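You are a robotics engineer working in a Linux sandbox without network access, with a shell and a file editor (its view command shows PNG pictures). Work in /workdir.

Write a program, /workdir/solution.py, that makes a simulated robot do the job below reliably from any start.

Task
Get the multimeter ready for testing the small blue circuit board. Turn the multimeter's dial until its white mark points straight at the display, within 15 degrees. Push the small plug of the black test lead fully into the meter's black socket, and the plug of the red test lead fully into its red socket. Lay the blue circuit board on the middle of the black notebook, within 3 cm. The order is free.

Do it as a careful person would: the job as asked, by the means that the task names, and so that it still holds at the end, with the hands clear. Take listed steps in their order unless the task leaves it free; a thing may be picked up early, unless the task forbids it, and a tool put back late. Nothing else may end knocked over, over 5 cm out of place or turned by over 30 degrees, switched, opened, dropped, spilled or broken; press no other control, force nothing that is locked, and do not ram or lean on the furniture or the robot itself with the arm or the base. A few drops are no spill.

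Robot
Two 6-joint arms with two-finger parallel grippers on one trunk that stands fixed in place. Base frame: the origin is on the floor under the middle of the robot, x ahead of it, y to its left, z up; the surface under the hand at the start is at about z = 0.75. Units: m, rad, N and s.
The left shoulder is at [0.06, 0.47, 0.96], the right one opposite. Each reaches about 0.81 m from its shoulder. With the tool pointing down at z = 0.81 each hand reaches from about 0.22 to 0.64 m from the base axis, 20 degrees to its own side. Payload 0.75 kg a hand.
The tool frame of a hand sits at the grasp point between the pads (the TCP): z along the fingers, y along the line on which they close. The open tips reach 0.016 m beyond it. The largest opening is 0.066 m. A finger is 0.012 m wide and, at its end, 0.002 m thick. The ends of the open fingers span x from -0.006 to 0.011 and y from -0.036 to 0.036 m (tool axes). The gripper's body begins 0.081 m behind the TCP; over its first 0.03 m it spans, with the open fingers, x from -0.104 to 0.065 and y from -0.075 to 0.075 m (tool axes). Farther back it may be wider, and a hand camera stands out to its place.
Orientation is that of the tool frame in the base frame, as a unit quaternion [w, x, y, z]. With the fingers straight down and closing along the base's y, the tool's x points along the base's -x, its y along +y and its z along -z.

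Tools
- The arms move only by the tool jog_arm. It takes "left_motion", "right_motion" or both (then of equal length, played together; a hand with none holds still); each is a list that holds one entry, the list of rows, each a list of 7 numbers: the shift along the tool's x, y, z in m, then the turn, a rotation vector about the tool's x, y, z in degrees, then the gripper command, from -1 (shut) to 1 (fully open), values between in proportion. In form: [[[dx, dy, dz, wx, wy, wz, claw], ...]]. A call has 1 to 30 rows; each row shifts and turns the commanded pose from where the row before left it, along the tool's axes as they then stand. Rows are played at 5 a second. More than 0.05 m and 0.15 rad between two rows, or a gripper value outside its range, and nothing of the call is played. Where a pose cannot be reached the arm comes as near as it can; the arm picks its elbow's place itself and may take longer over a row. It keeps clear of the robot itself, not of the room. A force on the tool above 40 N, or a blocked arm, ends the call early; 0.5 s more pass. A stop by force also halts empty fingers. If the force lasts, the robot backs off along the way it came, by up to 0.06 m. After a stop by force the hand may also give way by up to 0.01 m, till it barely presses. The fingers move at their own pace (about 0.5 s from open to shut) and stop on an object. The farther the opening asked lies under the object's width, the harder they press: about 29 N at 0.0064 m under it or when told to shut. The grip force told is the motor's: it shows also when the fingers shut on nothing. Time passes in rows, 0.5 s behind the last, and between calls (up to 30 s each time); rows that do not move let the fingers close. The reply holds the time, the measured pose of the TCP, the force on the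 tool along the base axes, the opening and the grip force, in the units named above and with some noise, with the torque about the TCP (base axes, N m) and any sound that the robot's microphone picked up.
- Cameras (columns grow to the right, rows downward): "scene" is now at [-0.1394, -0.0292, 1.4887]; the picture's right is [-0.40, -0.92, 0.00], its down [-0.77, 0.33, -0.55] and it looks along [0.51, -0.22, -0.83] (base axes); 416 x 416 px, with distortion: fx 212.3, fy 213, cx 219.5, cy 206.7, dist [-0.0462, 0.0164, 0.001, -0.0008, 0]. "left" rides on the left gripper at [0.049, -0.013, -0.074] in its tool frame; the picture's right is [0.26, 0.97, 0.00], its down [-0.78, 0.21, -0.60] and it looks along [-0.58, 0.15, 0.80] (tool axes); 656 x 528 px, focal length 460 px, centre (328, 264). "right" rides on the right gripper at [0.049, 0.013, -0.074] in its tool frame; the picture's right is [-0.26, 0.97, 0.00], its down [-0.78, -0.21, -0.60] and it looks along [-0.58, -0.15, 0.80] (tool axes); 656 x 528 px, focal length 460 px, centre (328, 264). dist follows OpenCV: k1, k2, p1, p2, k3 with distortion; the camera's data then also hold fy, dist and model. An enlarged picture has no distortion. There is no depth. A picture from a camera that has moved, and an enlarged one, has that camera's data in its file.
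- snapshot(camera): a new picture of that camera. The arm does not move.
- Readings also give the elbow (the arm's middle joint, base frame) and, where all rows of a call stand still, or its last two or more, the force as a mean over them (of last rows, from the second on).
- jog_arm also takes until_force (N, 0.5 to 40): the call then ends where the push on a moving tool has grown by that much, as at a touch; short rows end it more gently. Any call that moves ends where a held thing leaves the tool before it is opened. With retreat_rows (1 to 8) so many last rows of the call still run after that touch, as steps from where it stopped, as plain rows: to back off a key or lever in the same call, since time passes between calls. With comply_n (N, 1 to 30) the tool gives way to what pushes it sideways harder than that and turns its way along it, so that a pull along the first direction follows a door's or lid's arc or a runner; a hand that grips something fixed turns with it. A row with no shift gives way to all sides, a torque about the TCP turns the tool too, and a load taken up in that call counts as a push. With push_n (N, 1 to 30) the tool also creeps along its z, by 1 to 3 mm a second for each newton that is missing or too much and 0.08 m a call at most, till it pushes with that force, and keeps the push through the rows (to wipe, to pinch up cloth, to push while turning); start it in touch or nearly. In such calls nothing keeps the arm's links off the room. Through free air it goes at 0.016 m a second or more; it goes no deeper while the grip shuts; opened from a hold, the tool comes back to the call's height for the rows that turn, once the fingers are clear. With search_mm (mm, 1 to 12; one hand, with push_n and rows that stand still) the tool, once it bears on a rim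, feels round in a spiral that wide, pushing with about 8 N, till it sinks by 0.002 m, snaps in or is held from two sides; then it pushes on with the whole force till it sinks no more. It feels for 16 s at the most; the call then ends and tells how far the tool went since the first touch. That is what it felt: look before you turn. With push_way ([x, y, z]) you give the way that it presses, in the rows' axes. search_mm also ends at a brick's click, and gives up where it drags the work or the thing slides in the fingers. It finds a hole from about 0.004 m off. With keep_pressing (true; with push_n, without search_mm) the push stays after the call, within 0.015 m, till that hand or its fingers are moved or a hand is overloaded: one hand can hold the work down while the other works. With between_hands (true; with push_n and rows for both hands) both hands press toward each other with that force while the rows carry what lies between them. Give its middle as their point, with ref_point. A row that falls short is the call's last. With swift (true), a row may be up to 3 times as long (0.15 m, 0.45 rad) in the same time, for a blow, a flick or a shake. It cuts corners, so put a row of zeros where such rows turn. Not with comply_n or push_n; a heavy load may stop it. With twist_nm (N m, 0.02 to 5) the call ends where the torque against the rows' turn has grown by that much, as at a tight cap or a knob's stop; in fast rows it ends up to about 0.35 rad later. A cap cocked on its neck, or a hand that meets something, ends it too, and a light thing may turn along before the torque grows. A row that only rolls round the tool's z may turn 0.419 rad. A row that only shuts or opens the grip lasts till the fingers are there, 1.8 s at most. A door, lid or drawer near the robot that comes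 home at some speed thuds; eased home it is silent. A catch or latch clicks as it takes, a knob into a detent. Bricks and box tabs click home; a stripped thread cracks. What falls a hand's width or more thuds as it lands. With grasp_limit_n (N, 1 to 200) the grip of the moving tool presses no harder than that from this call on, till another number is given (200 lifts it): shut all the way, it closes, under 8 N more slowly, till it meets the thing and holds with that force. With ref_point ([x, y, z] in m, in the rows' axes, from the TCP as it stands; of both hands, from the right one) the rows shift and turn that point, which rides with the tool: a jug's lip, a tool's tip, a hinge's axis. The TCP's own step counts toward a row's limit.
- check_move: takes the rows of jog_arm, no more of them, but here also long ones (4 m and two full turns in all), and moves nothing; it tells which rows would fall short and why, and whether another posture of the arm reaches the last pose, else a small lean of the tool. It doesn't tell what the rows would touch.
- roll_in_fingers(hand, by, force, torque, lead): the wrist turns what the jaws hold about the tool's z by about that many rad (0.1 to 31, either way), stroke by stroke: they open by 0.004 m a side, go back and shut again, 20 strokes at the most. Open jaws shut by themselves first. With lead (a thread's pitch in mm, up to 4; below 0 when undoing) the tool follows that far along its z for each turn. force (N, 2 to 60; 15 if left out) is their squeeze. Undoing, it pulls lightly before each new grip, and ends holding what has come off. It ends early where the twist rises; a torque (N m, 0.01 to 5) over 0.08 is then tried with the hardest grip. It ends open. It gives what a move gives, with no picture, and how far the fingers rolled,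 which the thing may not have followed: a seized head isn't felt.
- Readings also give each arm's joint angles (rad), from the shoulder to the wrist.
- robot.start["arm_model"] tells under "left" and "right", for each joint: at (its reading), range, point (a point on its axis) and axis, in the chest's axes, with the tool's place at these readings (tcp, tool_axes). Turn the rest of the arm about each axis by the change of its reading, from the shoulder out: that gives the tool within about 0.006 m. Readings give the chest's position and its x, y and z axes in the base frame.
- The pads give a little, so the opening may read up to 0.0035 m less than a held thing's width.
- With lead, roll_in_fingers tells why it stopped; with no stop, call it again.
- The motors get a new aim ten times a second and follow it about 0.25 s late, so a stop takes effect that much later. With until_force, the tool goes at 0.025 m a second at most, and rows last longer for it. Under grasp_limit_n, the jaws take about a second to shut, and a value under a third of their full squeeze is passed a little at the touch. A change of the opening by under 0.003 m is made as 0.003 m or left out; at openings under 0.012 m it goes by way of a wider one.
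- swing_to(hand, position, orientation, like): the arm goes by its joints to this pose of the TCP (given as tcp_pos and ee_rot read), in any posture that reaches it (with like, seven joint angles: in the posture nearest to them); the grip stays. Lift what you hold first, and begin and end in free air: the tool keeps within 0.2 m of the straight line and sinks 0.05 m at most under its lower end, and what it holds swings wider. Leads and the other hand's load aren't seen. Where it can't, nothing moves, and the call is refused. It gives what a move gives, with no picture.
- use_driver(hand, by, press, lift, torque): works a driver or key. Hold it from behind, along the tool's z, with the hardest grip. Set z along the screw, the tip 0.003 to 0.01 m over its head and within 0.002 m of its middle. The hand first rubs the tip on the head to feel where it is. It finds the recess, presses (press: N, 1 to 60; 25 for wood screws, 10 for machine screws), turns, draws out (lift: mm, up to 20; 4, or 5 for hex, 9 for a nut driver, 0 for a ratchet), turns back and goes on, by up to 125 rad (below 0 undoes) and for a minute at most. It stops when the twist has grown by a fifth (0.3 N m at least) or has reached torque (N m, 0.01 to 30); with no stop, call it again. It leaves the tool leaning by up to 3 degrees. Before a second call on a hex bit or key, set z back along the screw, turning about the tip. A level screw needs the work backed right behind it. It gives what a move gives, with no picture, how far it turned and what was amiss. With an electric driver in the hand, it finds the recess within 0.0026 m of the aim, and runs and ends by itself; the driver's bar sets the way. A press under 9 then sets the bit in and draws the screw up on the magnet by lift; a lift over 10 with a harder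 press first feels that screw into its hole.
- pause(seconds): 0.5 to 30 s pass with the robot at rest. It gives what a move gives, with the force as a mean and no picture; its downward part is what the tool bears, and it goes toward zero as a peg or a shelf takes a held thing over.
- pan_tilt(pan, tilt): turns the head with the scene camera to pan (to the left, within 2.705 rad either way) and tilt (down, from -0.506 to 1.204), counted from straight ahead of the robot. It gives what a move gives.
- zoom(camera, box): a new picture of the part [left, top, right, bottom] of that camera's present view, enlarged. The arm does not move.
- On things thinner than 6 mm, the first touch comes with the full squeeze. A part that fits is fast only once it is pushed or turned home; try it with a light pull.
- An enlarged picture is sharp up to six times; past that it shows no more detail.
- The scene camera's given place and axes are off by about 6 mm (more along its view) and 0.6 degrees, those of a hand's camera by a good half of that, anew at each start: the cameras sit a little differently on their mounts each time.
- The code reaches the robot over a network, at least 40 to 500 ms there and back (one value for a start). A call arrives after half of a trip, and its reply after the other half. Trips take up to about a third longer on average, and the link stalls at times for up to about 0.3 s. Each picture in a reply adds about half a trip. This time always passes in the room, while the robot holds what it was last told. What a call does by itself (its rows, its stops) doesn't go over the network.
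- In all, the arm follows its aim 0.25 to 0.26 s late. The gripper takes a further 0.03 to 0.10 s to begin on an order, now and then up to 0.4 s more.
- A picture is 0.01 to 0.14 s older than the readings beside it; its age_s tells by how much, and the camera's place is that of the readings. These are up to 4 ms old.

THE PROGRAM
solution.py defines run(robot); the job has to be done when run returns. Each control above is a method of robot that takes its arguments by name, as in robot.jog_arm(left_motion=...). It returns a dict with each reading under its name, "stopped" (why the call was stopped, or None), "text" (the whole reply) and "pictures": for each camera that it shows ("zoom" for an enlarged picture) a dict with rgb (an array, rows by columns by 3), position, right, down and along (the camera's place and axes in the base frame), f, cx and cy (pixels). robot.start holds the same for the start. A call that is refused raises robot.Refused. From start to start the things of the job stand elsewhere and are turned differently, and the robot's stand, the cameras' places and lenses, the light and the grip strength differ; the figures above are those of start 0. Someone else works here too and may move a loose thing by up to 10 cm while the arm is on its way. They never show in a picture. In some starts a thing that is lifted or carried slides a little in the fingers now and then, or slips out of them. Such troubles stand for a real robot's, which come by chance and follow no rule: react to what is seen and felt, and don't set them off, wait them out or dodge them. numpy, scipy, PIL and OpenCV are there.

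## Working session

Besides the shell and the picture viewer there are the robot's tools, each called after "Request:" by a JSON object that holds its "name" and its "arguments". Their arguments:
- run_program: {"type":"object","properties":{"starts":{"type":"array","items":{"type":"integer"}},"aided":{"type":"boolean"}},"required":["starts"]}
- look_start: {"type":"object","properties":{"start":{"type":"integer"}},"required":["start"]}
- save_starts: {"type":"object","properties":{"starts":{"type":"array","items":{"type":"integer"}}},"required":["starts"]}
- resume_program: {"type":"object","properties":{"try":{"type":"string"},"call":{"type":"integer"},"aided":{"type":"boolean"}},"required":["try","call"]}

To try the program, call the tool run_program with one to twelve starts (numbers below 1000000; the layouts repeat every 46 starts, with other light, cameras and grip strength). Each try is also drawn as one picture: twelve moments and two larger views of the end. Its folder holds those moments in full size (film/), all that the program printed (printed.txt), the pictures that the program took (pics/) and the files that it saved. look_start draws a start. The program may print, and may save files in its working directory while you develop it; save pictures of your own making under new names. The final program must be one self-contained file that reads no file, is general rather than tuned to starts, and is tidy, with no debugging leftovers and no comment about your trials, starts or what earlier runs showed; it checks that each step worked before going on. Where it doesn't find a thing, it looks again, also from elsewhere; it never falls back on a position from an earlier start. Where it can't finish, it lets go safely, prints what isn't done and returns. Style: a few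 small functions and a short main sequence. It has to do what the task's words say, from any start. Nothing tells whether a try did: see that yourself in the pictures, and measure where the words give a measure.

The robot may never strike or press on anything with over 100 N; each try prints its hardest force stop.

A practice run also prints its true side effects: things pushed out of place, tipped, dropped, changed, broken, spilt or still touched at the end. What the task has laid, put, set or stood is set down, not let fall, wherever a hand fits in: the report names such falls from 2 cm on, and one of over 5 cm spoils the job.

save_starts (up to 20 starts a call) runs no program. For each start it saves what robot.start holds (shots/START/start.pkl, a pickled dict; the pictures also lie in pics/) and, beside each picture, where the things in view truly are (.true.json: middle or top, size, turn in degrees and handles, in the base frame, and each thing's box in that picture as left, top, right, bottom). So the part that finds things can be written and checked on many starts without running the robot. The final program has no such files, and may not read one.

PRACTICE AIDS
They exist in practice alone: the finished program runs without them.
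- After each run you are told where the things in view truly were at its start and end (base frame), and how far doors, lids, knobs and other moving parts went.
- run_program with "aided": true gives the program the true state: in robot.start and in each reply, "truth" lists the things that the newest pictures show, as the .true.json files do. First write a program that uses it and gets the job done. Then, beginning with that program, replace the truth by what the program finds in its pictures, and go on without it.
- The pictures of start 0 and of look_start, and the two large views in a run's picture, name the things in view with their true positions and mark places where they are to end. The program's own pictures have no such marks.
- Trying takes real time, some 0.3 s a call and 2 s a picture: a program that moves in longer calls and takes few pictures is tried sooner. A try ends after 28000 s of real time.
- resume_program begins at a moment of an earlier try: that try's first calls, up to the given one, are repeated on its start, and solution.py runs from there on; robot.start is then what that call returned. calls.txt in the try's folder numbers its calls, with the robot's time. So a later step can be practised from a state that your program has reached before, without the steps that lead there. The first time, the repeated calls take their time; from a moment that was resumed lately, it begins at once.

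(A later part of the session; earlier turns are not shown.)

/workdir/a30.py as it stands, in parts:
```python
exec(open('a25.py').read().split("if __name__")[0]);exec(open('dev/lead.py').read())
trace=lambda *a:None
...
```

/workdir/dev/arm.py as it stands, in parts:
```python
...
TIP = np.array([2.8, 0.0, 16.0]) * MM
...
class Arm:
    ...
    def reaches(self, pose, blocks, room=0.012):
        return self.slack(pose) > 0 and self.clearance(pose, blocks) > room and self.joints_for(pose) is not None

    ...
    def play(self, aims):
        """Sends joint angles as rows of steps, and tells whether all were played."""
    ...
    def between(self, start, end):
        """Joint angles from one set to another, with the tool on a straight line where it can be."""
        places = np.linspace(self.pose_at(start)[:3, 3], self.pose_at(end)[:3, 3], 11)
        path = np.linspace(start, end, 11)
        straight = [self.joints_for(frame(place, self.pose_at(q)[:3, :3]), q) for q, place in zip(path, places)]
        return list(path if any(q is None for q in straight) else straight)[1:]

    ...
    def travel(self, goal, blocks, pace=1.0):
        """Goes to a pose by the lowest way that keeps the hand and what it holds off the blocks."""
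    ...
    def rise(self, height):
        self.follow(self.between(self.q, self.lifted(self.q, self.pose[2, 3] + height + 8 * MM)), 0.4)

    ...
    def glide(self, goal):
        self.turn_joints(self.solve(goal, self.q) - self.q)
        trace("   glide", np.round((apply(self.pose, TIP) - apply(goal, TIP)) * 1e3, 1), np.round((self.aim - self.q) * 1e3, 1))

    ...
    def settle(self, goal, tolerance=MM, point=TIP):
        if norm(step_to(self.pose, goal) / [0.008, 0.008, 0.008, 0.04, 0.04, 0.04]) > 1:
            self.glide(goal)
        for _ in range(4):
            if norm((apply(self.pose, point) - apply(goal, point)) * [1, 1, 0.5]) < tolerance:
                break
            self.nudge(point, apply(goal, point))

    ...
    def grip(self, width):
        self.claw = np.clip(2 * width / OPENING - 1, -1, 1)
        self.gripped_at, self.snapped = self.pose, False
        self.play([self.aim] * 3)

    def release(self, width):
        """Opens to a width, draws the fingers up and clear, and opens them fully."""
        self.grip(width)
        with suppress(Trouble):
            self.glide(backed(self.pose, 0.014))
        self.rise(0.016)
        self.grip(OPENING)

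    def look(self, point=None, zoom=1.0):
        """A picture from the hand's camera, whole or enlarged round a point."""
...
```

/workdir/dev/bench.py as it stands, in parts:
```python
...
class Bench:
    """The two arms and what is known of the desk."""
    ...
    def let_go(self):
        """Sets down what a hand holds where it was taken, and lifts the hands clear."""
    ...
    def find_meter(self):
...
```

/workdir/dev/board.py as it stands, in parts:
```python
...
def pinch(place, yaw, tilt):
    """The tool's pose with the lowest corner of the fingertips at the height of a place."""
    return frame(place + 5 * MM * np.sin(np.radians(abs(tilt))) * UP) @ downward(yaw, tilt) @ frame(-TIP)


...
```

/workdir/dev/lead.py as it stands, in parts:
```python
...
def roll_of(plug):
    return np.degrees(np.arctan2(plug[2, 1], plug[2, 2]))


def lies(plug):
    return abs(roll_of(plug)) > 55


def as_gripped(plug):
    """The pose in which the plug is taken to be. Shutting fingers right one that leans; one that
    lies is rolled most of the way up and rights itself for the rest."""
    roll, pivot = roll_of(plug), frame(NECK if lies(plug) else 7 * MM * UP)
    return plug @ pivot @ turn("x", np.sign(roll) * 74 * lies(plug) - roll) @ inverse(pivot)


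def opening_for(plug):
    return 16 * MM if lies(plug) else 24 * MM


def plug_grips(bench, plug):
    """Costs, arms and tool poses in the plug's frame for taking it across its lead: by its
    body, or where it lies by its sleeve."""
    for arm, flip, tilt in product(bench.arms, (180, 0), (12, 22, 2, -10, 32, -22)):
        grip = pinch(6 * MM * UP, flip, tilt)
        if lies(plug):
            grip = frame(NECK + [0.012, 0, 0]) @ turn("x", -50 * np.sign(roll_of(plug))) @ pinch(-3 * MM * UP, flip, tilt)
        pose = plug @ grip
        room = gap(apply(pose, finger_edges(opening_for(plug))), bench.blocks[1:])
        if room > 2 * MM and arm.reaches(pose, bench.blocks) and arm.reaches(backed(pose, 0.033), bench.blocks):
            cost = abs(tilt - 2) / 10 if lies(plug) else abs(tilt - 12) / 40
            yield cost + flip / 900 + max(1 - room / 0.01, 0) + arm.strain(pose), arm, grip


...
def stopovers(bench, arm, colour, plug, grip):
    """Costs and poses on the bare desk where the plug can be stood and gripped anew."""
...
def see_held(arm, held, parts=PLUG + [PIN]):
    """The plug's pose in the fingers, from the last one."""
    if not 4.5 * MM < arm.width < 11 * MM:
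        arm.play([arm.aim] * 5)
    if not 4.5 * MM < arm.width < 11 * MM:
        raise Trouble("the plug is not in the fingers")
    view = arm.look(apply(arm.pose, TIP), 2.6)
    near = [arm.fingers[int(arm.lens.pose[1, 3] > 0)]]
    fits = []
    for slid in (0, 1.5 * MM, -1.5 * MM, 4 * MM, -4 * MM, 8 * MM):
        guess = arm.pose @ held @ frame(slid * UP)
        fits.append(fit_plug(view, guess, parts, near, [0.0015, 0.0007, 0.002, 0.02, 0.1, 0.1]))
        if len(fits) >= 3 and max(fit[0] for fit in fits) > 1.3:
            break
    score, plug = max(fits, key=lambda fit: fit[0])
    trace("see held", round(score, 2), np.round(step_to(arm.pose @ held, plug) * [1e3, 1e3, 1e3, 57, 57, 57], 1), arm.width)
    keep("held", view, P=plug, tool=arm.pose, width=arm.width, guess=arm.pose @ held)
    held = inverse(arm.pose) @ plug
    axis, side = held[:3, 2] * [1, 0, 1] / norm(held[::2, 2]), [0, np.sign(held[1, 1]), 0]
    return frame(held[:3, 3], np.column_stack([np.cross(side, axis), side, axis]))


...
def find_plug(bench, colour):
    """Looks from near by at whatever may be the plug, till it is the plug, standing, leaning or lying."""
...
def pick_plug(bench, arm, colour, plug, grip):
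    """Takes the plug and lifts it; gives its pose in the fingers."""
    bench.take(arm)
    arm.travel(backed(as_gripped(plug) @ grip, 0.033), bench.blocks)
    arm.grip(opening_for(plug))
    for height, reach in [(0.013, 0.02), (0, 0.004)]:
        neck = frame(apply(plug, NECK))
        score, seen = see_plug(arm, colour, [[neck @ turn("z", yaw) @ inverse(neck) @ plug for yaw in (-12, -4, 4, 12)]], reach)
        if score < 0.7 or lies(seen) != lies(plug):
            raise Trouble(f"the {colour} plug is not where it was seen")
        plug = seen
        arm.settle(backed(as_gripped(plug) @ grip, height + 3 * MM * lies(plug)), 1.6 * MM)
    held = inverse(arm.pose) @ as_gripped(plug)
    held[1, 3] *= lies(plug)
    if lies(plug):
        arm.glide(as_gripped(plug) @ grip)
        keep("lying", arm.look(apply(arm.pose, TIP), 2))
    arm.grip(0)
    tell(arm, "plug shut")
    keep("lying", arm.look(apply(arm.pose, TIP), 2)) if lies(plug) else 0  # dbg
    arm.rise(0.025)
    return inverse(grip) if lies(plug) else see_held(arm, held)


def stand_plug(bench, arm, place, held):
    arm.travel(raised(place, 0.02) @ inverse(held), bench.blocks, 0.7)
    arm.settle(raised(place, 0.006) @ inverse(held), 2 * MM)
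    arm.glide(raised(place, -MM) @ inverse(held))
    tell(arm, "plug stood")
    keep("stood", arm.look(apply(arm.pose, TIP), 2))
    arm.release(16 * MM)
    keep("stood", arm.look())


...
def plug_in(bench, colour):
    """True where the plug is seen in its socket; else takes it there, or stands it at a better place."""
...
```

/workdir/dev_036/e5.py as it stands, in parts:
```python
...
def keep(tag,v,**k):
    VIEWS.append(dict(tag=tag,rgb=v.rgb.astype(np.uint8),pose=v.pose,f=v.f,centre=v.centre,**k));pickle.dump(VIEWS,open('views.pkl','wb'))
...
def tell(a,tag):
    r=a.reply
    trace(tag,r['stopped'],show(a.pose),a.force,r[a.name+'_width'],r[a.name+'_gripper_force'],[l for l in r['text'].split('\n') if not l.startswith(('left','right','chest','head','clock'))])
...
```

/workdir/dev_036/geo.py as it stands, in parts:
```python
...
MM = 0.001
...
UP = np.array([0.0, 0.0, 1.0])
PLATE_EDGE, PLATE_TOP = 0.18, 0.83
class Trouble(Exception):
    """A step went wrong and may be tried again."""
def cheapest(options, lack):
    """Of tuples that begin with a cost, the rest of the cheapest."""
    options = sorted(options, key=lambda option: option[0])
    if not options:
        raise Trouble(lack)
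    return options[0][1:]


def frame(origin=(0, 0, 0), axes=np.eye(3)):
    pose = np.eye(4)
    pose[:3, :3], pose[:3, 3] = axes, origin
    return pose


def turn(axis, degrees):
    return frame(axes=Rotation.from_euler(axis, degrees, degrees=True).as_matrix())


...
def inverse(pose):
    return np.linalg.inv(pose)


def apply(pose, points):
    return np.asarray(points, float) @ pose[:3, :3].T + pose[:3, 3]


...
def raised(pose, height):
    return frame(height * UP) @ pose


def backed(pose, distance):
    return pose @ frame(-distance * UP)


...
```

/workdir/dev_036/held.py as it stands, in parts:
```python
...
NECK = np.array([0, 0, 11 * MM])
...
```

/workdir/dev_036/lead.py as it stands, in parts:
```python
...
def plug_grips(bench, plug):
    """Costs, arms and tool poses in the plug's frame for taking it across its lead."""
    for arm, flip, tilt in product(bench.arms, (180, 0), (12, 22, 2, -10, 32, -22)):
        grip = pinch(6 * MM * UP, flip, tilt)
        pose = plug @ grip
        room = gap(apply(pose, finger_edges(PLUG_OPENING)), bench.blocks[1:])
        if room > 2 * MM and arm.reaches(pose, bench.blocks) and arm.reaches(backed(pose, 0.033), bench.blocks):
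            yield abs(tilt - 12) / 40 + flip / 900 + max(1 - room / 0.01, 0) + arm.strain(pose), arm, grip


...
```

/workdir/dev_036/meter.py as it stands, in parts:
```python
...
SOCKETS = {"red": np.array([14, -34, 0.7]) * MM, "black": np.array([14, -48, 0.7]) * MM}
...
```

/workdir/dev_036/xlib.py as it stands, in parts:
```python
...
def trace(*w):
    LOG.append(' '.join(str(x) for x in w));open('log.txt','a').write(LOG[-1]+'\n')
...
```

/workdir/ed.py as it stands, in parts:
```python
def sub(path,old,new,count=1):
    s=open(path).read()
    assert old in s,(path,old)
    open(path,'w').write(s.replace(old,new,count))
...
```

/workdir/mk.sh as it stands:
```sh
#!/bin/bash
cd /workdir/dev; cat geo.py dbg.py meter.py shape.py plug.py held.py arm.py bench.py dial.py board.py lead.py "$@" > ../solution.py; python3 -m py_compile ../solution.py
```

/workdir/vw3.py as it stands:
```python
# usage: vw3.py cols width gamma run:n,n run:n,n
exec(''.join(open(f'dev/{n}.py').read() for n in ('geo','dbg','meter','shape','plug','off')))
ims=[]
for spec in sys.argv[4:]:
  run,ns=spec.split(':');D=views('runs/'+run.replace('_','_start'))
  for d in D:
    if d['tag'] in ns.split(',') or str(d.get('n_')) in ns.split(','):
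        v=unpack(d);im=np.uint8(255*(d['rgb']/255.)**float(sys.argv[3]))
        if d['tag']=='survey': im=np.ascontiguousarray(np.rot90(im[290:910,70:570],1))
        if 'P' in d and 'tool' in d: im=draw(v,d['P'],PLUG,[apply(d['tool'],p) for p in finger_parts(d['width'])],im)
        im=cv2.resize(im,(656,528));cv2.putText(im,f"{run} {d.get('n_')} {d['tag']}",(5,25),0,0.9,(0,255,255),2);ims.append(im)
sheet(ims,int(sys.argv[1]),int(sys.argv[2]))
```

Request:
{"name": "run_program", "arguments": {"starts": [2,3,7,8,12,15], "aided": true}}

```text
start 2: the program ran to its end; ended at 199 s after 93 calls; force stops 0; side effects: none; picture: runs/037_start2/film.png
truly, at the start (base frame, m): range dial middle [0.366, -0.05, 0.78], turned to 45.0 degrees (shut 0.0, open 270.0); multimeter middle [0.37, -0.05, 0.763], turned -90.0 degrees; salvaged circuit board middle [0.346, -0.128, 0.754], turned 168.0 degrees; notebook middle [0.603, -0.176, 0.756], turned -180.0 degrees; test probe middle [0.352, 0.14, 0.755], turned -90.0 degrees; test lead middle [0.296, 0.144, 0.752]; small battery middle [0.479, 0.088, 0.759], turned -78.0 degrees; small battery middle [0.461, 0.146, 0.759], turned -87.0 degrees; test lead middle [0.279, -0.054, 0.754]; case screw middle [0.502, 0.008, 0.756], turned 50.0 degrees; small battery middle [0.495, 0.145, 0.759], turned -91.0 degrees; glass fuse middle [0.492, -0.352, 0.757], turned -98.0 degrees; small battery middle [0.524, 0.089, 0.759], turned -98.0 degrees; battery tray middle [0.51, 0.12, 0.758], turned -88.0 degrees; spare circuit board middle [0.37, -0.29, 0.754], turned -90.0 degrees; case screw middle [0.516, -0.003, 0.756], turned -50.0 degrees
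truly, at the end (base frame, m): range dial middle [0.366, -0.05, 0.78], turned to 45.0 degrees (shut 0.0, open 270.0); test lead plug middle [0.409, -0.149, 0.758], turned 26.0 degrees; multimeter middle [0.37, -0.05, 0.763], turned -90.0 degrees; salvaged circuit board middle [0.346, -0.128, 0.754], turned 168.0 degrees; notebook middle [0.603, -0.176, 0.756], turned -180.0 degrees; spare circuit board middle [0.37, -0.29, 0.754], turned -90.0 degrees; test lead middle [0.284, -0.053, 0.754]; screw tray middle [0.525, 0.0, 0.756], turned -94.0 degrees; test probe middle [0.288, -0.31, 0.755], turned -90.0 degrees; ruler middle [0.426, -0.41, 0.751], turned -90.0 degrees; battery cover middle [0.65, -0.01, 0.752], turned -78.0 degrees; parts tray middle [0.535, -0.42, 0.758], turned -92.0 degrees; battery tray middle [0.51, 0.12, 0.758], turned -88.0 degrees; test lead middle [0.304, 0.158, 0.753]; test probe middle [0.352, 0.14, 0.755], turned -90.0 degrees; pliers middle [0.647, -0.411, 0.758], turned -86.0 degrees
truly, parts that move: range dial turns from 0 (shut) to 270 (open) degrees: 45 at the start, 45 to 45 on the way, 45 at the end
red 0 roll -7 pitch -4
black 0 roll -2 pitch -5

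start 3: the program ran to its end; ended at 125 s after 52 calls; force stops 0; side effects: none; picture: runs/037_start3/film.png
truly, at the start (base frame, m): range dial middle [0.28, -0.019, 0.78], turned to 45.0 degrees (shut 0.0, open 270.0); test lead plug middle [0.408, -0.117, 0.758], turned 94.0 degrees; multimeter middle [0.276, -0.019, 0.763], turned 95.0 degrees; salvaged circuit board middle [0.39, -0.036, 0.754], turned -16.0 degrees; notebook middle [0.56, -0.13, 0.756], turned -90.0 degrees; spare circuit board middle [0.37, -0.24, 0.754], turned -90.0 degrees; test probe middle [0.292, -0.26, 0.755], turned -89.0 degrees; glass fuse middle [0.492, -0.303, 0.757], turned -98.0 degrees; ruler middle [0.426, -0.36, 0.751], turned -90.0 degrees; blown fuse middle [0.532, -0.304, 0.757], turned -88.0 degrees; test lead middle [0.285, -0.018, 0.758]; glass fuse middle [0.572, -0.305, 0.757], turned -78.0 degrees; test probe middle [0.348, 0.19, 0.755], turned -90.0 degrees; parts tray middle [0.535, -0.37, 0.758], turned -92.0 degrees; test lead middle [0.285, 0.225, 0.753]; power resistor middle [0.53, -0.41, 0.758], turned -89.0 degrees
truly, at the end (base frame, m): range dial middle [0.28, -0.019, 0.78], turned to 45.0 degrees (shut 0.0, open 270.0); test lead plug middle [0.412, -0.12, 0.758], turned 88.0 degrees; multimeter middle [0.276, -0.019, 0.763], turned 95.0 degrees; test lead plug middle [0.222, 0.096, 0.757], turned -93.0 degrees; salvaged circuit board middle [0.39, -0.036, 0.754], turned -16.0 degrees; notebook middle [0.56, -0.13, 0.756], turned -90.0 degrees; spare circuit board middle [0.37, -0.24, 0.754], turned -90.0 degrees; test lead middle [0.286, -0.018, 0.758]; test probe middle [0.292, -0.26, 0.755], turned -89.0 degrees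; screw tray middle [0.525, 0.05, 0.756], turned -94.0 degrees; glass fuse middle [0.492, -0.303, 0.757], turned -98.0 degrees; blown fuse middle [0.532, -0.304, 0.757], turned -88.0 degrees; ruler middle [0.426, -0.36, 0.751], turned -90.0 degrees; test lead middle [0.285, 0.225, 0.753]; battery cover middle [0.65, 0.04, 0.752], turned -78.0 degrees; test probe middle [0.348, 0.19, 0.755], turned -90.0 degrees
truly, parts that move: range dial turns from 0 (shut) to 270 (open) degrees: 45 at the start, 45 to 45 on the way, 45 at the end
no grip
the plug is not in the fingers

start 7: the program ran to its end; ended at 160 s after 82 calls; force stops 0; side effects: none; picture: runs/037_start7/film.png
truly, at the start (base frame, m): range dial middle [0.364, -0.011, 0.78], turned to 45.0 degrees (shut 0.0, open 270.0); multimeter middle [0.36, -0.011, 0.763], turned 96.0 degrees; salvaged circuit board middle [0.307, -0.092, 0.754], turned -103.0 degrees; notebook middle [0.561, -0.112, 0.756], turned 84.0 degrees; test lead middle [0.297, 0.233, 0.754]; test probe middle [0.35, 0.24, 0.756], turned -90.0 degrees; small battery middle [0.479, 0.188, 0.759], turned -78.0 degrees; case screw middle [0.502, 0.107, 0.756], turned 50.0 degrees; test probe middle [0.292, -0.21, 0.755], turned -89.0 degrees; case screw middle [0.516, 0.097, 0.756], turned -50.0 degrees; spare circuit board middle [0.37, -0.19, 0.754], turned -90.0 degrees; small battery middle [0.461, 0.246, 0.759], turned -87.0 degrees; screw tray middle [0.525, 0.1, 0.756], turned -94.0 degrees; case screw middle [0.529, 0.106, 0.756], turned 5.0 degrees; small battery middle [0.524, 0.189, 0.759], turned -98.0 degrees; case screw middle [0.544, 0.094, 0.756], turned -10.0 degrees
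truly, at the end (base frame, m): range dial middle [0.364, -0.011, 0.78], turned to 45.0 degrees (shut 0.0, open 270.0); test lead plug middle [0.371, 0.111, 0.758], turned 31.0 degrees; multimeter middle [0.36, -0.011, 0.763], turned 96.0 degrees; test lead plug middle [0.34, 0.087, 0.759], turned -20.0 degrees; salvaged circuit board middle [0.307, -0.092, 0.754], turned -103.0 degrees; notebook middle [0.561, -0.112, 0.756], turned 84.0 degrees; small battery middle [0.479, 0.188, 0.759], turned -78.0 degrees; case screw middle [0.502, 0.107, 0.756], turned 50.0 degrees; test probe middle [0.35, 0.24, 0.756], turned -90.0 degrees; screw tray middle [0.525, 0.1, 0.756], turned -94.0 degrees; case screw middle [0.529, 0.106, 0.756], turned 5.0 degrees; test lead middle [0.301, 0.225, 0.753]; small battery middle [0.461, 0.246, 0.759], turned -87.0 degrees; small battery middle [0.524, 0.189, 0.759], turned -98.0 degrees; battery tray middle [0.51, 0.22, 0.758], turned -88.0 degrees; case screw middle [0.544, 0.094, 0.756], turned -10.0 degrees
truly, parts that move: range dial turns from 0 (shut) to 270 (open) degrees: 45 at the start, 45 to 45 on the way, 45 at the end; computer power button slides from 0 (shut) to 2 (open) mm: -0 at the start, -0 to -0 on the way, -0 at the end
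red 0 roll 12 pitch 10
black 0 roll -5 pitch 0

start 8: the program ran to its end; ended at 157 s after 75 calls; force stops 0; side effects: none; picture: runs/037_start8/film.png
truly, at the start (base frame, m): range dial middle [0.352, 0.066, 0.78], turned to 45.0 degrees (shut 0.0, open 270.0); test lead plug middle [0.384, -0.009, 0.757], turned 13.0 degrees; multimeter middle [0.348, 0.067, 0.763], turned 82.0 degrees; salvaged circuit board middle [0.291, -0.024, 0.754], turned -119.0 degrees; notebook middle [0.574, 0.005, 0.756], turned 92.0 degrees; test probe middle [0.342, -0.16, 0.755], turned -89.0 degrees; test lead middle [0.291, 0.249, 0.741]; test lead middle [0.26, 0.084, 0.752]; spare circuit board middle [0.42, -0.14, 0.754], turned -90.0 degrees; test probe middle [0.398, 0.29, 0.755], turned -90.0 degrees; small battery middle [0.529, 0.238, 0.759], turned -78.0 degrees; small battery middle [0.511, 0.296, 0.759], turned -87.0 degrees; case screw middle [0.552, 0.157, 0.756], turned 50.0 degrees; small battery middle [0.545, 0.295, 0.759], turned -91.0 degrees; ruler middle [0.476, -0.26, 0.751], turned -90.0 degrees; case screw middle [0.566, 0.147, 0.756], turned -50.0 degrees
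truly, at the end (base frame, m): range dial middle [0.352, 0.066, 0.78], turned to 45.0 degrees (shut 0.0, open 270.0); test lead plug middle [0.384, -0.009, 0.757], turned 11.0 degrees; multimeter middle [0.348, 0.067, 0.763], turned 82.0 degrees; test lead plug middle [0.359, 0.147, 0.755], turned 1.0 degrees; salvaged circuit board middle [0.291, -0.024, 0.754], turned -119.0 degrees; notebook middle [0.574, 0.005, 0.756], turned 92.0 degrees; test probe middle [0.335, -0.086, 0.755], turned -94.0 degrees; spare circuit board middle [0.42, -0.14, 0.754], turned -90.0 degrees; test lead middle [0.297, 0.107, 0.761]; ruler middle [0.476, -0.26, 0.751], turned -90.0 degrees; test lead middle [0.312, 0.244, 0.753]; test probe middle [0.398, 0.29, 0.755], turned -90.0 degrees; screw tray middle [0.575, 0.15, 0.756], turned -94.0 degrees; parts tray middle [0.585, -0.27, 0.758], turned -92.0 degrees; steel parts dish middle [0.35, -0.38, 0.771], turned -90.0 degrees; small battery middle [0.511, 0.296, 0.759], turned -87.0 degrees
truly, parts that move: range dial turns from 0 (shut) to 270 (open) degrees: 45 at the start, 45 to 45 on the way, 45 at the end
red 0 roll 62 pitch -15
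there is no room for a plug
no grip

start 12: the program ran to its end; ended at 187 s after 95 calls; force stops 0; side effects: none; picture: runs/037_start12/film.png
truly, at the start (base frame, m): range dial middle [0.442, -0.011, 0.78], turned to 45.0 degrees (shut 0.0, open 270.0); test lead plug middle [0.391, -0.122, 0.757], turned 53.0 degrees; multimeter middle [0.442, -0.007, 0.763], turned -1.0 degrees; test lead plug middle [0.297, 0.095, 0.757], turned 104.0 degrees; salvaged circuit board middle [0.435, -0.119, 0.754], turned 0.0 degrees; notebook middle [0.64, -0.118, 0.756], turned 94.0 degrees; test probe middle [0.342, -0.26, 0.755], turned -90.0 degrees; spare circuit board middle [0.42, -0.24, 0.754], turned -90.0 degrees; test lead middle [0.323, -0.005, 0.753]; test lead middle [0.351, 0.17, 0.752]; ruler middle [0.476, -0.36, 0.751], turned -90.0 degrees; glass fuse middle [0.542, -0.303, 0.757], turned -98.0 degrees; test probe middle [0.402, 0.19, 0.755], turned -90.0 degrees; blown fuse middle [0.582, -0.304, 0.757], turned -88.0 degrees; steel parts dish middle [0.35, -0.48, 0.771], turned -90.0 degrees; power resistor middle [0.536, -0.408, 0.758], turned -84.0 degrees
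truly, at the end (base frame, m): range dial middle [0.442, -0.011, 0.78], turned to 45.0 degrees (shut 0.0, open 270.0); test lead plug middle [0.318, -0.198, 0.761], turned -167.0 degrees; multimeter middle [0.442, -0.007, 0.763], turned -1.0 degrees; salvaged circuit board middle [0.435, -0.119, 0.754], turned 0.0 degrees; notebook middle [0.64, -0.118, 0.756], turned 94.0 degrees; test probe middle [0.342, -0.26, 0.755], turned -90.0 degrees; spare circuit board middle [0.42, -0.24, 0.754], turned -90.0 degrees; test lead middle [0.324, -0.03, 0.754]; ruler middle [0.476, -0.36, 0.751], turned -90.0 degrees; steel parts dish middle [0.35, -0.48, 0.771], turned -90.0 degrees; test lead middle [0.361, 0.183, 0.753]; parts tray middle [0.585, -0.37, 0.758], turned -92.0 degrees; test probe middle [0.402, 0.19, 0.755], turned -90.0 degrees; case screw middle [0.566, 0.047, 0.756], turned -50.0 degrees; case screw middle [0.552, 0.057, 0.756], turned 50.0 degrees; screw tray middle [0.575, 0.05, 0.756], turned -94.0 degrees
truly, parts that move: range dial turns from 0 (shut) to 270 (open) degrees: 45 at the start, 45 to 45 on the way, 45 at the end
red 0 roll -1 pitch 2
black 0 roll 13 pitch 21

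start 15: the program ran to its end; ended at 179 s after 90 calls; force stops 0; side effects: none; picture: runs/037_start15/film.png
truly, at the start (base frame, m): range dial middle [0.39, 0.098, 0.78], turned to 45.0 degrees (shut 0.0, open 270.0); test lead plug middle [0.39, -0.032, 0.757], turned -31.0 degrees; multimeter middle [0.391, 0.094, 0.763], turned -172.0 degrees; salvaged circuit board middle [0.401, -0.128, 0.754], turned 135.0 degrees; notebook middle [0.619, -0.065, 0.756], turned 1.0 degrees; test lead middle [0.345, 0.168, 0.755]; test probe middle [0.402, 0.24, 0.755], turned -90.0 degrees; test probe middle [0.342, -0.21, 0.755], turned -89.0 degrees; test lead middle [0.249, 0.016, 0.723]; small battery middle [0.529, 0.188, 0.759], turned -78.0 degrees; spare circuit board middle [0.42, -0.19, 0.754], turned -90.0 degrees; small battery middle [0.511, 0.246, 0.759], turned -87.0 degrees; case screw middle [0.552, 0.107, 0.756], turned 50.0 degrees; case screw middle [0.566, 0.097, 0.756], turned -50.0 degrees; small battery middle [0.545, 0.245, 0.759], turned -91.0 degrees; small battery middle [0.574, 0.189, 0.759], turned -98.0 degrees
truly, at the end (base frame, m): range dial middle [0.39, 0.098, 0.78], turned to 45.0 degrees (shut 0.0, open 270.0); test lead plug middle [0.303, -0.027, 0.761], turned -174.0 degrees; multimeter middle [0.391, 0.094, 0.763], turned -172.0 degrees; test lead plug middle [0.314, -0.039, 0.758], turned -89.0 degrees; salvaged circuit board middle [0.401, -0.128, 0.754], turned 135.0 degrees; notebook middle [0.619, -0.065, 0.756], turned 1.0 degrees; test lead middle [0.246, 0.013, 0.722]; test probe middle [0.342, -0.21, 0.755], turned -89.0 degrees; spare circuit board middle [0.42, -0.19, 0.754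], turned -90.0 degrees; test lead middle [0.344, 0.167, 0.755]; test probe middle [0.402, 0.24, 0.755], turned -90.0 degrees; case screw middle [0.552, 0.107, 0.756], turned 50.0 degrees; case screw middle [0.566, 0.097, 0.756], turned -50.0 degrees; ruler middle [0.476, -0.31, 0.751], turned -90.0 degrees; screw tray middle [0.575, 0.1, 0.756], turned -94.0 degrees; case screw middle [0.579, 0.106, 0.756], turned 5.0 degrees
truly, parts that move: range dial turns from 0 (shut) to 270 (open) degrees: 45 at the start, 45 to 45 on the way, 45 at the end
red 0 roll -33 pitch -6
black 0 roll -3 pitch 21
```

```bash
cd /workdir; for s in 3 8; do echo == $s; grep -v '^keep\|travel\|glide\|nudge\|^sight\|^offsets' runs/037_start$s/log.txt | cut -c1-220; done
```

```text
== 3
meter 0.61 [274.6 -24.  776. ] yaw 95.0 z [0. 0. 1.] [(array([0.4 , 0.27]), array([0.9 , 0.58]))]
guess 0.62 [340. 165. 750.] yaw -100.0 z [0. 0. 1.]
mount left [ 0.9 -0.7  0.5] [0.86 0.86 0.86 0.86 0.86]
see plug red 0.53 [347.2 174.2 751.3] yaw 90.0 z [-0.257 -0.341  0.905] -15
see plug red 0.51 [352.6 168.  752.2] yaw 98.1 z [-0.598  0.04   0.8  ] -36
see plug red 0.86 [357.  191.  758.2] yaw -92.4 z [-0.956  0.009 -0.292] 107
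guess 0.56 [338.  227.6 750. ] yaw 100.0 z [0. 0. 1.]
guess 0.55 [517.6 139.3 750. ] yaw 80.0 z [0. 0. 1.]
guess 0.66 [219.6  87.5 750. ] yaw 80.0 z [0. 0. 1.]
see plug red 1.85 [220.9  87.8 752.6] yaw 86.1 z [0.011 0.03  0.999] 1
TROUBLE no grip
guess 0.73 [ 403.  -117.6  750. ] yaw -80.0 z [0. 0. 1.]
see plug black 1.33 [ 398.2 -111.3  754.8] yaw -85.7 z [0.051 0.04  0.998] -3
see plug black 1.79 [410.  -99.  754.8] yaw -83.9 z [ 0.008 -0.014  1.   ] 0
see plug black 1.88 [410.6 -99.2 755.7] yaw -83.9 z [ 0.008 -0.015  1.   ] 0
plug shut None [ 410.7 -100.3  778.3] yaw 96.4 z [ 0.021 -0.197 -0.98 ] [-1.9 -1.4  3.1] [-0.11, 0.08, -0.02] 0.0 24.1 []
TROUBLE the plug is not in the fingers
== 8
meter 0.69 [348.2  51.8 776. ] yaw 80.0 z [0. 0. 1.] [(array([0.45, 0.37]), array([0.89, 0.58]))]
guess 0.73 [246.5  70.  750. ] yaw 160.0 z [0. 0. 1.]
mount left [-4.6  5.7  4.7] [0.9  0.9  0.31 0.9  0.9 ]
see plug red 1.04 [242.3  73.4 749.9] yaw 153.8 z [-0.004 -0.004  1.   ] 0
see plug red 1.04 [242.3  73.4 749.9] yaw 153.8 z [-0.004 -0.004  1.   ] 0
see plug red 0.85 [226.8  66.2 755.7] yaw 118.4 z [ 0.876  0.476 -0.076] 94
see plug red 1.01 [242.3  74.5 750.2] yaw 153.6 z [-0.01  -0.011  1.   ] -1
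see plug red 1.13 [242.5  74.6 750.3] yaw 153.8 z [-0.008 -0.013  1.   ] -1
plug shut None [243.4  73.  774.7] yaw -26.4 z [-0.179  0.079 -0.981] [ 4.7 -8.6  0.1] [-0.28, -0.2, 0.01] 0.0075 33.0 []
see held 1.37 [-1.5 -0.4 -1.  -0.6  0.5  0. ] 0.0075
guess 0.66 [357.3 140.4 750. ] yaw 180.0 z [0. 0. 1.]
see plug red 0.73 [357.3 142.9 750.3] yaw 144.8 z [-0.053 -0.196  0.979] -11
see plug red 1.6 [357.6 136.8 754.4] yaw -178.0 z [-0.147  0.881  0.449] 62
see plug red 0.7 [357.2 143.2 749.8] yaw 145.2 z [-0.036 -0.259  0.965] -14
see plug red 1.62 [357.6 136.5 754.6] yaw -177.8 z [-0.153  0.881  0.448] 62
PLAN red 1.4 left flip 188 tilt -6 swing LYING
see plug red 1.75 [358.4 139.9 755.4] yaw -177.7 z [-0.159  0.883  0.442] 63
see plug red 2.02 [358.  140.1 755.7] yaw -177.7 z [-0.155  0.883  0.442] 63
plug shut None [347.8 152.7 772. ] yaw 177.8 z [ 0.086 -0.403 -0.911] [-2.9  4.6  4.8] [0.03, 0.33, -0.17] 0.0 25.1 []
TROUBLE there is no room for a plug
guess 0.73 [371.4 -24.  750. ] yaw 0.0 z [0. 0. 1.]
see plug black 1.5 [387.5   2.3 754.5] yaw -171.1 z [-0.184 -0.123  0.975] -5
TROUBLE no grip
```

```bash
cd /workdir; grep -v '^keep\|glide\|nudge\|^sight\|^offsets' runs/036_start3/log.txt | cut -c1-200 | grep -A6 -B6 'PLAN red'; grep 'keep\|glide\|nudge\|travel' runs/037_start8/log.txt | tail -22; python3 vw3.py 3 520 0.7 037_8:lying,plug
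```

```text
guess 0.5 [347.7 167.  750. ] yaw -100.0 z [0. 0. 1.]
guess 0.38 [321.3  -9.6 750. ] yaw 140.0 z [0. 0. 1.]
  travel left 0.81 [254.8 111.1 903.4] yaw 116.6 z [-0.153  0.306 -0.94 ]
guess 0.79 [222.3  89.2 750. ] yaw 80.0 z [0. 0. 1.]
  travel left 0.81 [229.6 107.3 901.2] yaw 113.1 z [-0.134  0.315 -0.94 ]
see plug red (0,) 2.0 [223.3  89.6 752.9] yaw 86.5 z [0.016 0.035 0.999]
PLAN red 1.41 left flip 180 tilt 2 swing -15
  travel left 0.88 [223.4  88.7 808.1] yaw 86.5 z [-0.002 -0.035 -0.999]
see plug red (0,) 1.83 [222.8  91.  751.9] yaw 86.4 z [0.018 0.03  0.999]
see plug red (0,) 1.97 [222.8  91.2 751.7] yaw 86.4 z [0.017 0.031 0.999]
plug shut None [222.9  89.  774.6] yaw 86.9 z [-0.007 -0.036 -0.999] [ 2.3 -2.7  7.3] [0.37, 0.23, 0.09] 0.0076 30.8 []
see held 1.5 [-0.   0.5  0.4  1.4  1.1  0.4] 0.0076
  travel left 0.81 [314.9  11.9 827.4] yaw 170.8 z [ 0.017 -0.003 -1.   ]
keep 10 held
  travel left 0.81 [368.8 139.6 825.2] yaw -0.0 z [-0.213  0.    -0.977]
  travel left 0.81 [ 250.  320. 1000.] yaw 135.0 z [ 0. -0. -1.]
keep 11 survey
keep 12 survey
  travel left 0.81 [367.7 148.8 811.4] yaw 132.0 z [-0.229  0.254 -0.94 ]
keep 13 plug
  travel left 0.81 [368.  145.1 815.9] yaw 131.7 z [-0.228  0.255 -0.94 ]
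keep 14 plug
  travel left 0.81 [343.8 164.3 799.7] yaw 178.1 z [ 0.078 -0.398 -0.914]
keep 15 plug
   glide [ 0.2 -0.  -0.2] [ 3.7  8.1  6.2 -6.1 -0.2  4.3]
keep 16 plug
   glide [0.5 0.2 0.7] [ 5.6  8.9 -2.9 -7.8 -2.3  8.8]
   glide [ 0.8 -0.2  0.5] [  4.5   9.2   1.    7.3  -4.8 -11.1]
keep 17 lying
keep 18 lying
   glide [ 0.1 -1.1  0.7] [ -3.3 -23.    8.1   4.2   7.9 -22. ]
  travel left 0.81 [ 250.  320. 1000.] yaw 135.0 z [ 0. -0. -1.]
keep 19 survey
  travel right 0.81 [371.9 -44.2 810.5] yaw -124.9 z [-0.05  -0.071 -0.996]
keep 20 plug
```

View /workdir/pics/m.png

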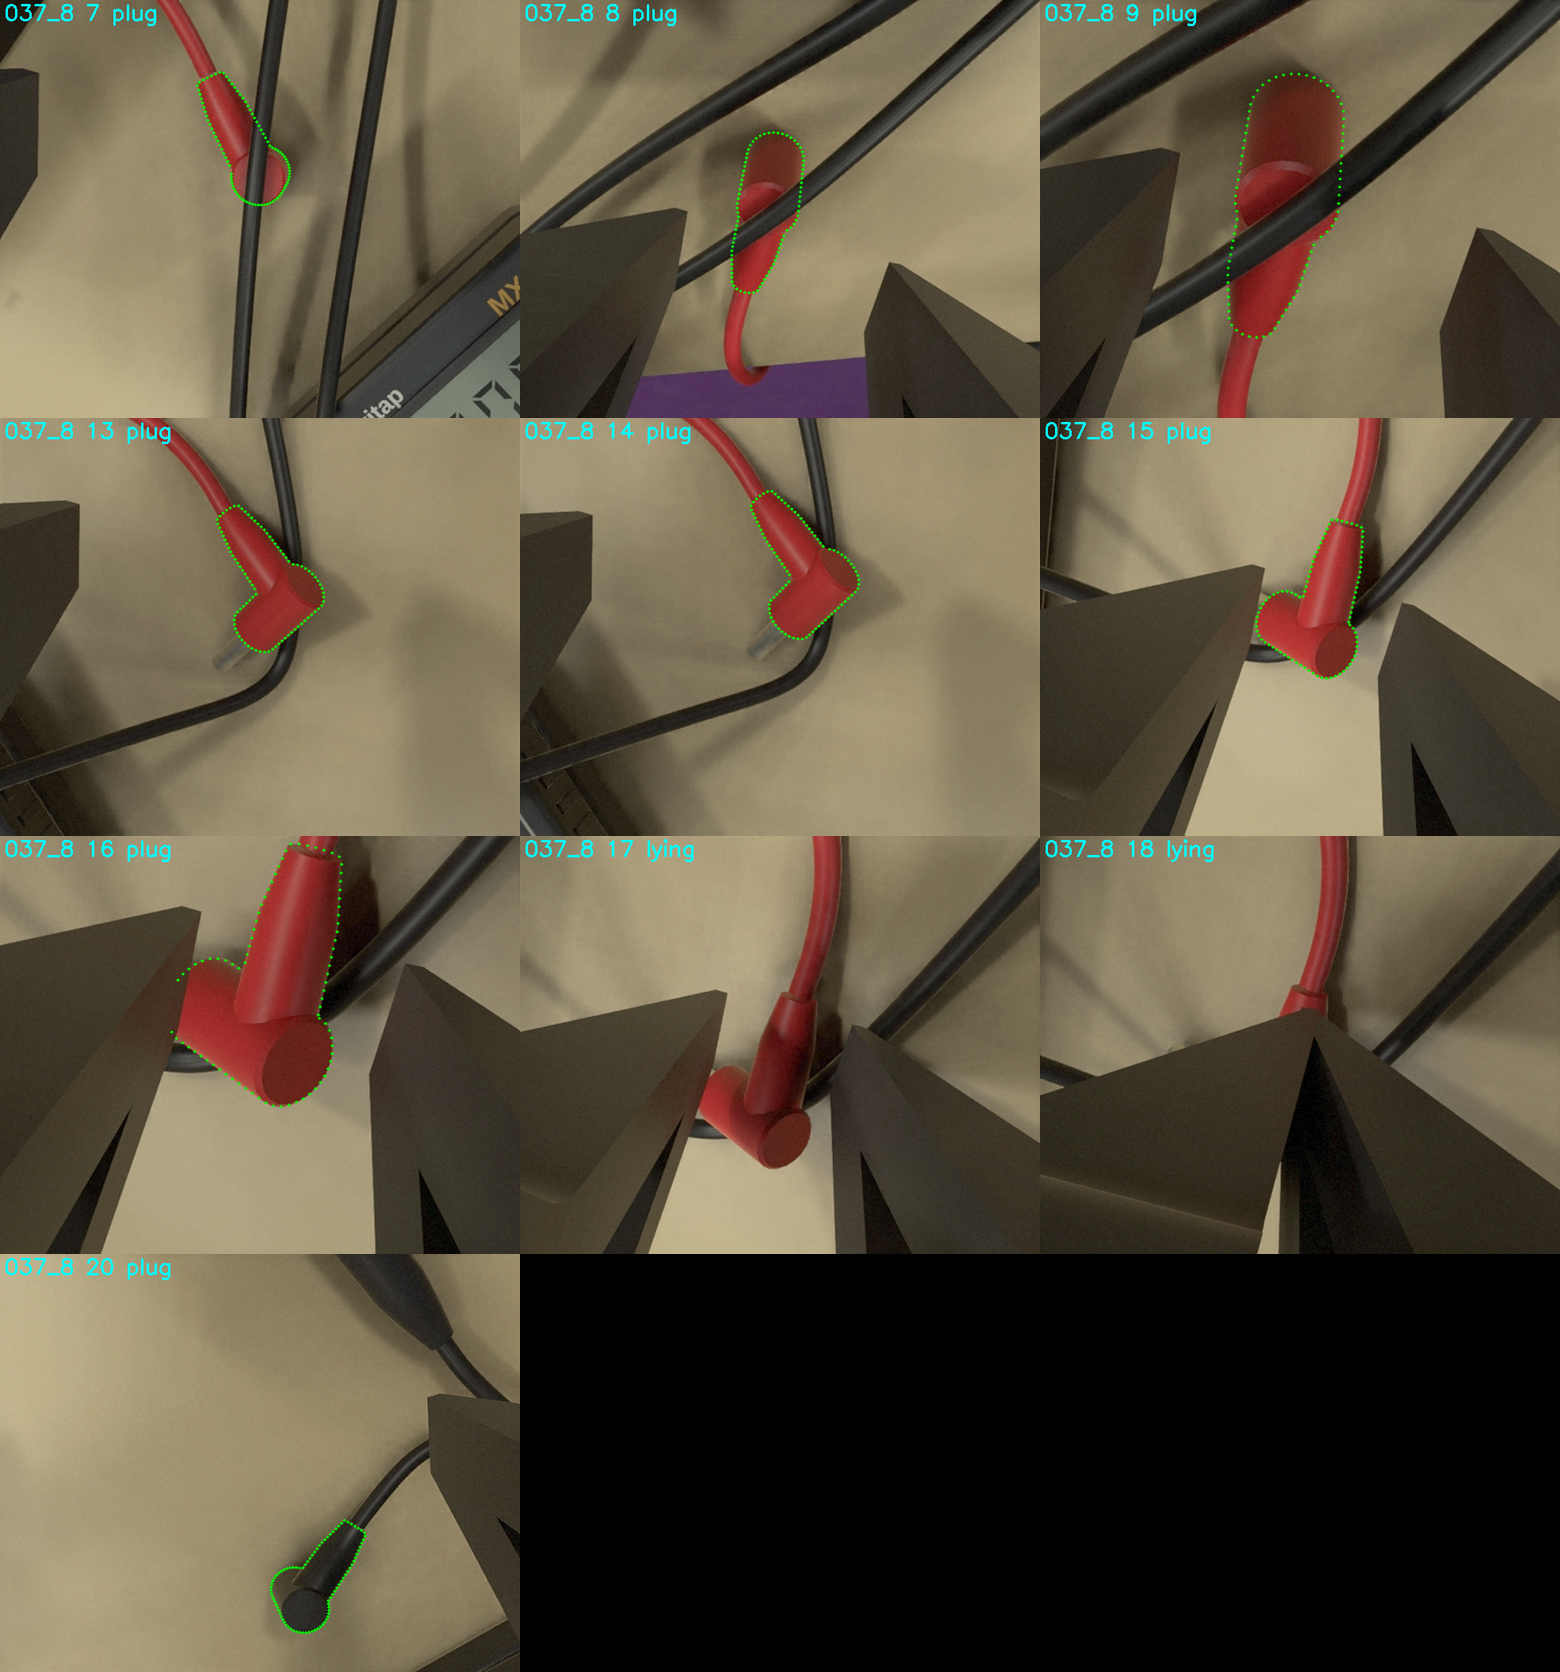

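```bash
cd /workdir; cat > /tmp/e.py <<'EOF'
from ed import *
p='dev/lead.py'
between(p,'def as_gripped(plug):','def opening_for','''def as_gripped(plug):
    """The pose into which the shutting fingers roll the plug: upright, or leaning off the robot's plate
    where that is near. One that lies is left on its side, to be set up by a turn of the hand."""
    roll, pivot = roll_of(plug), frame(NECK if lies(plug) else 7 * MM * UP)
    lean = np.interp(plug[0, 3] - PLATE_EDGE, [0.02, 0.06], [20, 0]) * plug[1, 0]
    return plug @ pivot @ turn("x", (70 * np.sign(roll) if lies(plug) else lean) - roll) @ inverse(pivot)


''')
sub(p,'''turn("x", -50 * np.sign(roll_of(plug))) @ pinch(-3 * MM * UP, flip, tilt)''','''turn("x", -48 * np.sign(roll_of(plug))) @ pinch(-6 * MM * UP, flip, 2)''')
sub(p,'''            cost = abs(tilt - 2) / 10 if lies(plug) else abs(tilt - 12) / 40
            yield cost + flip / 900''','''            yield abs(tilt - 12) / 40 + flip / 900''')
sub(p,'''    if not 4.5 * MM < arm.width < 11 * MM:
        arm.play([arm.aim] * 5)
    if not 4.5 * MM < arm.width < 11 * MM:
        raise Trouble("the plug is not in the fingers")
    view = arm.look''','''    arm.expect(4.5 * MM, 11 * MM, "the plug")
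    view = arm.look''')
between(p,'''        arm.settle(backed(as_gripped(plug) @ grip, height + 3''','def stand_plug','''        arm.settle(backed(as_gripped(plug) @ grip, height), 1.6 * MM)
    held = inverse(arm.pose) @ as_gripped(plug)
    held[1, 3] *= lies(plug)
    keep("lying", arm.look(apply(arm.pose, TIP), 2)) if lies(plug) else 0  # dbg
    arm.grip(0)
    tell(arm, "plug shut")
    keep("lying", arm.look(apply(arm.pose, TIP), 2)) if lies(plug) else 0  # dbg
    arm.expect(4.5 * MM, 11 * MM, "the plug")
    arm.rise(0.025)
    return held if lies(plug) else see_held(arm, held)


''')
p='dev/arm.py'
sub(p,'''    def release(self, width):''','''    def expect(self, least, most, thing):
        """Makes sure that the shut fingers hold something of a thing's width."""
        if not least < self.width < most:
            self.play([self.aim] * 5)
        if not least < self.width < most:
            raise Trouble(f"{thing} is not in the fingers")

    def release(self, width):''')
EOF
python3 /tmp/e.py; cat ed.py; sed -n 1,35p dev/lead.py
```

```text
def sub(path,old,new,count=1):
    s=open(path).read()
    assert old in s,(path,old)
    open(path,'w').write(s.replace(old,new,count))
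def between(path,a,b,new):
    s=open(path).read();i=s.index(a);j=s.index(b,i) if b else len(s)
    open(path,'w').write(s[:i]+new+s[j:])


AWAY = {"red": 90, "black": -90}


def roll_of(plug):
    return np.degrees(np.arctan2(plug[2, 1], plug[2, 2]))


def lies(plug):
    return abs(roll_of(plug)) > 55


def as_gripped(plug):
    """The pose into which the shutting fingers roll the plug: upright, or leaning off the robot's plate
    where that is near. One that lies is left on its side, to be set up by a turn of the hand."""
    roll, pivot = roll_of(plug), frame(NECK if lies(plug) else 7 * MM * UP)
    lean = np.interp(plug[0, 3] - PLATE_EDGE, [0.02, 0.06], [20, 0]) * plug[1, 0]
    return plug @ pivot @ turn("x", (70 * np.sign(roll) if lies(plug) else lean) - roll) @ inverse(pivot)


def opening_for(plug):
    return 16 * MM if lies(plug) else 24 * MM


def plug_grips(bench, plug):
    """Costs, arms and tool poses in the plug's frame for taking it across its lead: by its
    body, or where it lies by its sleeve."""
    for arm, flip, tilt in product(bench.arms, (180, 0), (12, 22, 2, -10, 32, -22)):
        grip = pinch(6 * MM * UP, flip, tilt)
        if lies(plug):
            grip = frame(NECK + [0.012, 0, 0]) @ turn("x", -48 * np.sign(roll_of(plug))) @ pinch(-6 * MM * UP, flip, 2)
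        pose = plug @ grip
        room = gap(apply(pose, finger_edges(opening_for(plug))), bench.blocks[1:])
        if room > 2 * MM and arm.reaches(pose, bench.blocks) and arm.reaches(backed(pose, 0.033), bench.blocks):
```

```bash
cd /workdir; cat > dev/e19.py <<'EOF'


def run(robot):
    bench = Bench(robot)
    for colour in SOCKETS:
        try:
            if bench.in_doubt:
                bench.find_meter()
            bench.tries = 0
            seen = find_plug(bench, colour)
            arm, grip = cheapest(plug_grips(bench, as_gripped(seen)), "no grip")
            held = pick_plug(bench, arm, colour, seen, grip)
            stopover, = cheapest(stopovers(bench, arm, colour, arm.gripped_at @ held, inverse(held)), "no room")
            for lean in (52, -52, 45, -45):
                pose = raised(stopover, 0.012) @ turn("x", lean) @ inverse(held)
                if arm.reaches(pose, bench.blocks, 0.002):
                    break
            arm.travel(raised(pose, 0.02), bench.blocks, 0.7)
            arm.glide(pose)
            arm.release(0.03)
            bench.last_seen[colour] = stopover[:3, 3]
            for k in range(3):
                seen = find_plug(bench, colour)
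                print(colour, k, "roll", round(roll_of(seen)), "pitch", round(np.degrees(np.arcsin(seen[2, 0]))))
                if not lies(seen):
                    break
                plug_in(bench, colour)
        except Trouble as trouble:
            print(str(trouble)[:60]); trace("TROUBLE", trouble)
            bench.let_go()
EOF
./mk.sh xlib.py e19.py
```

```text
(no output)
```

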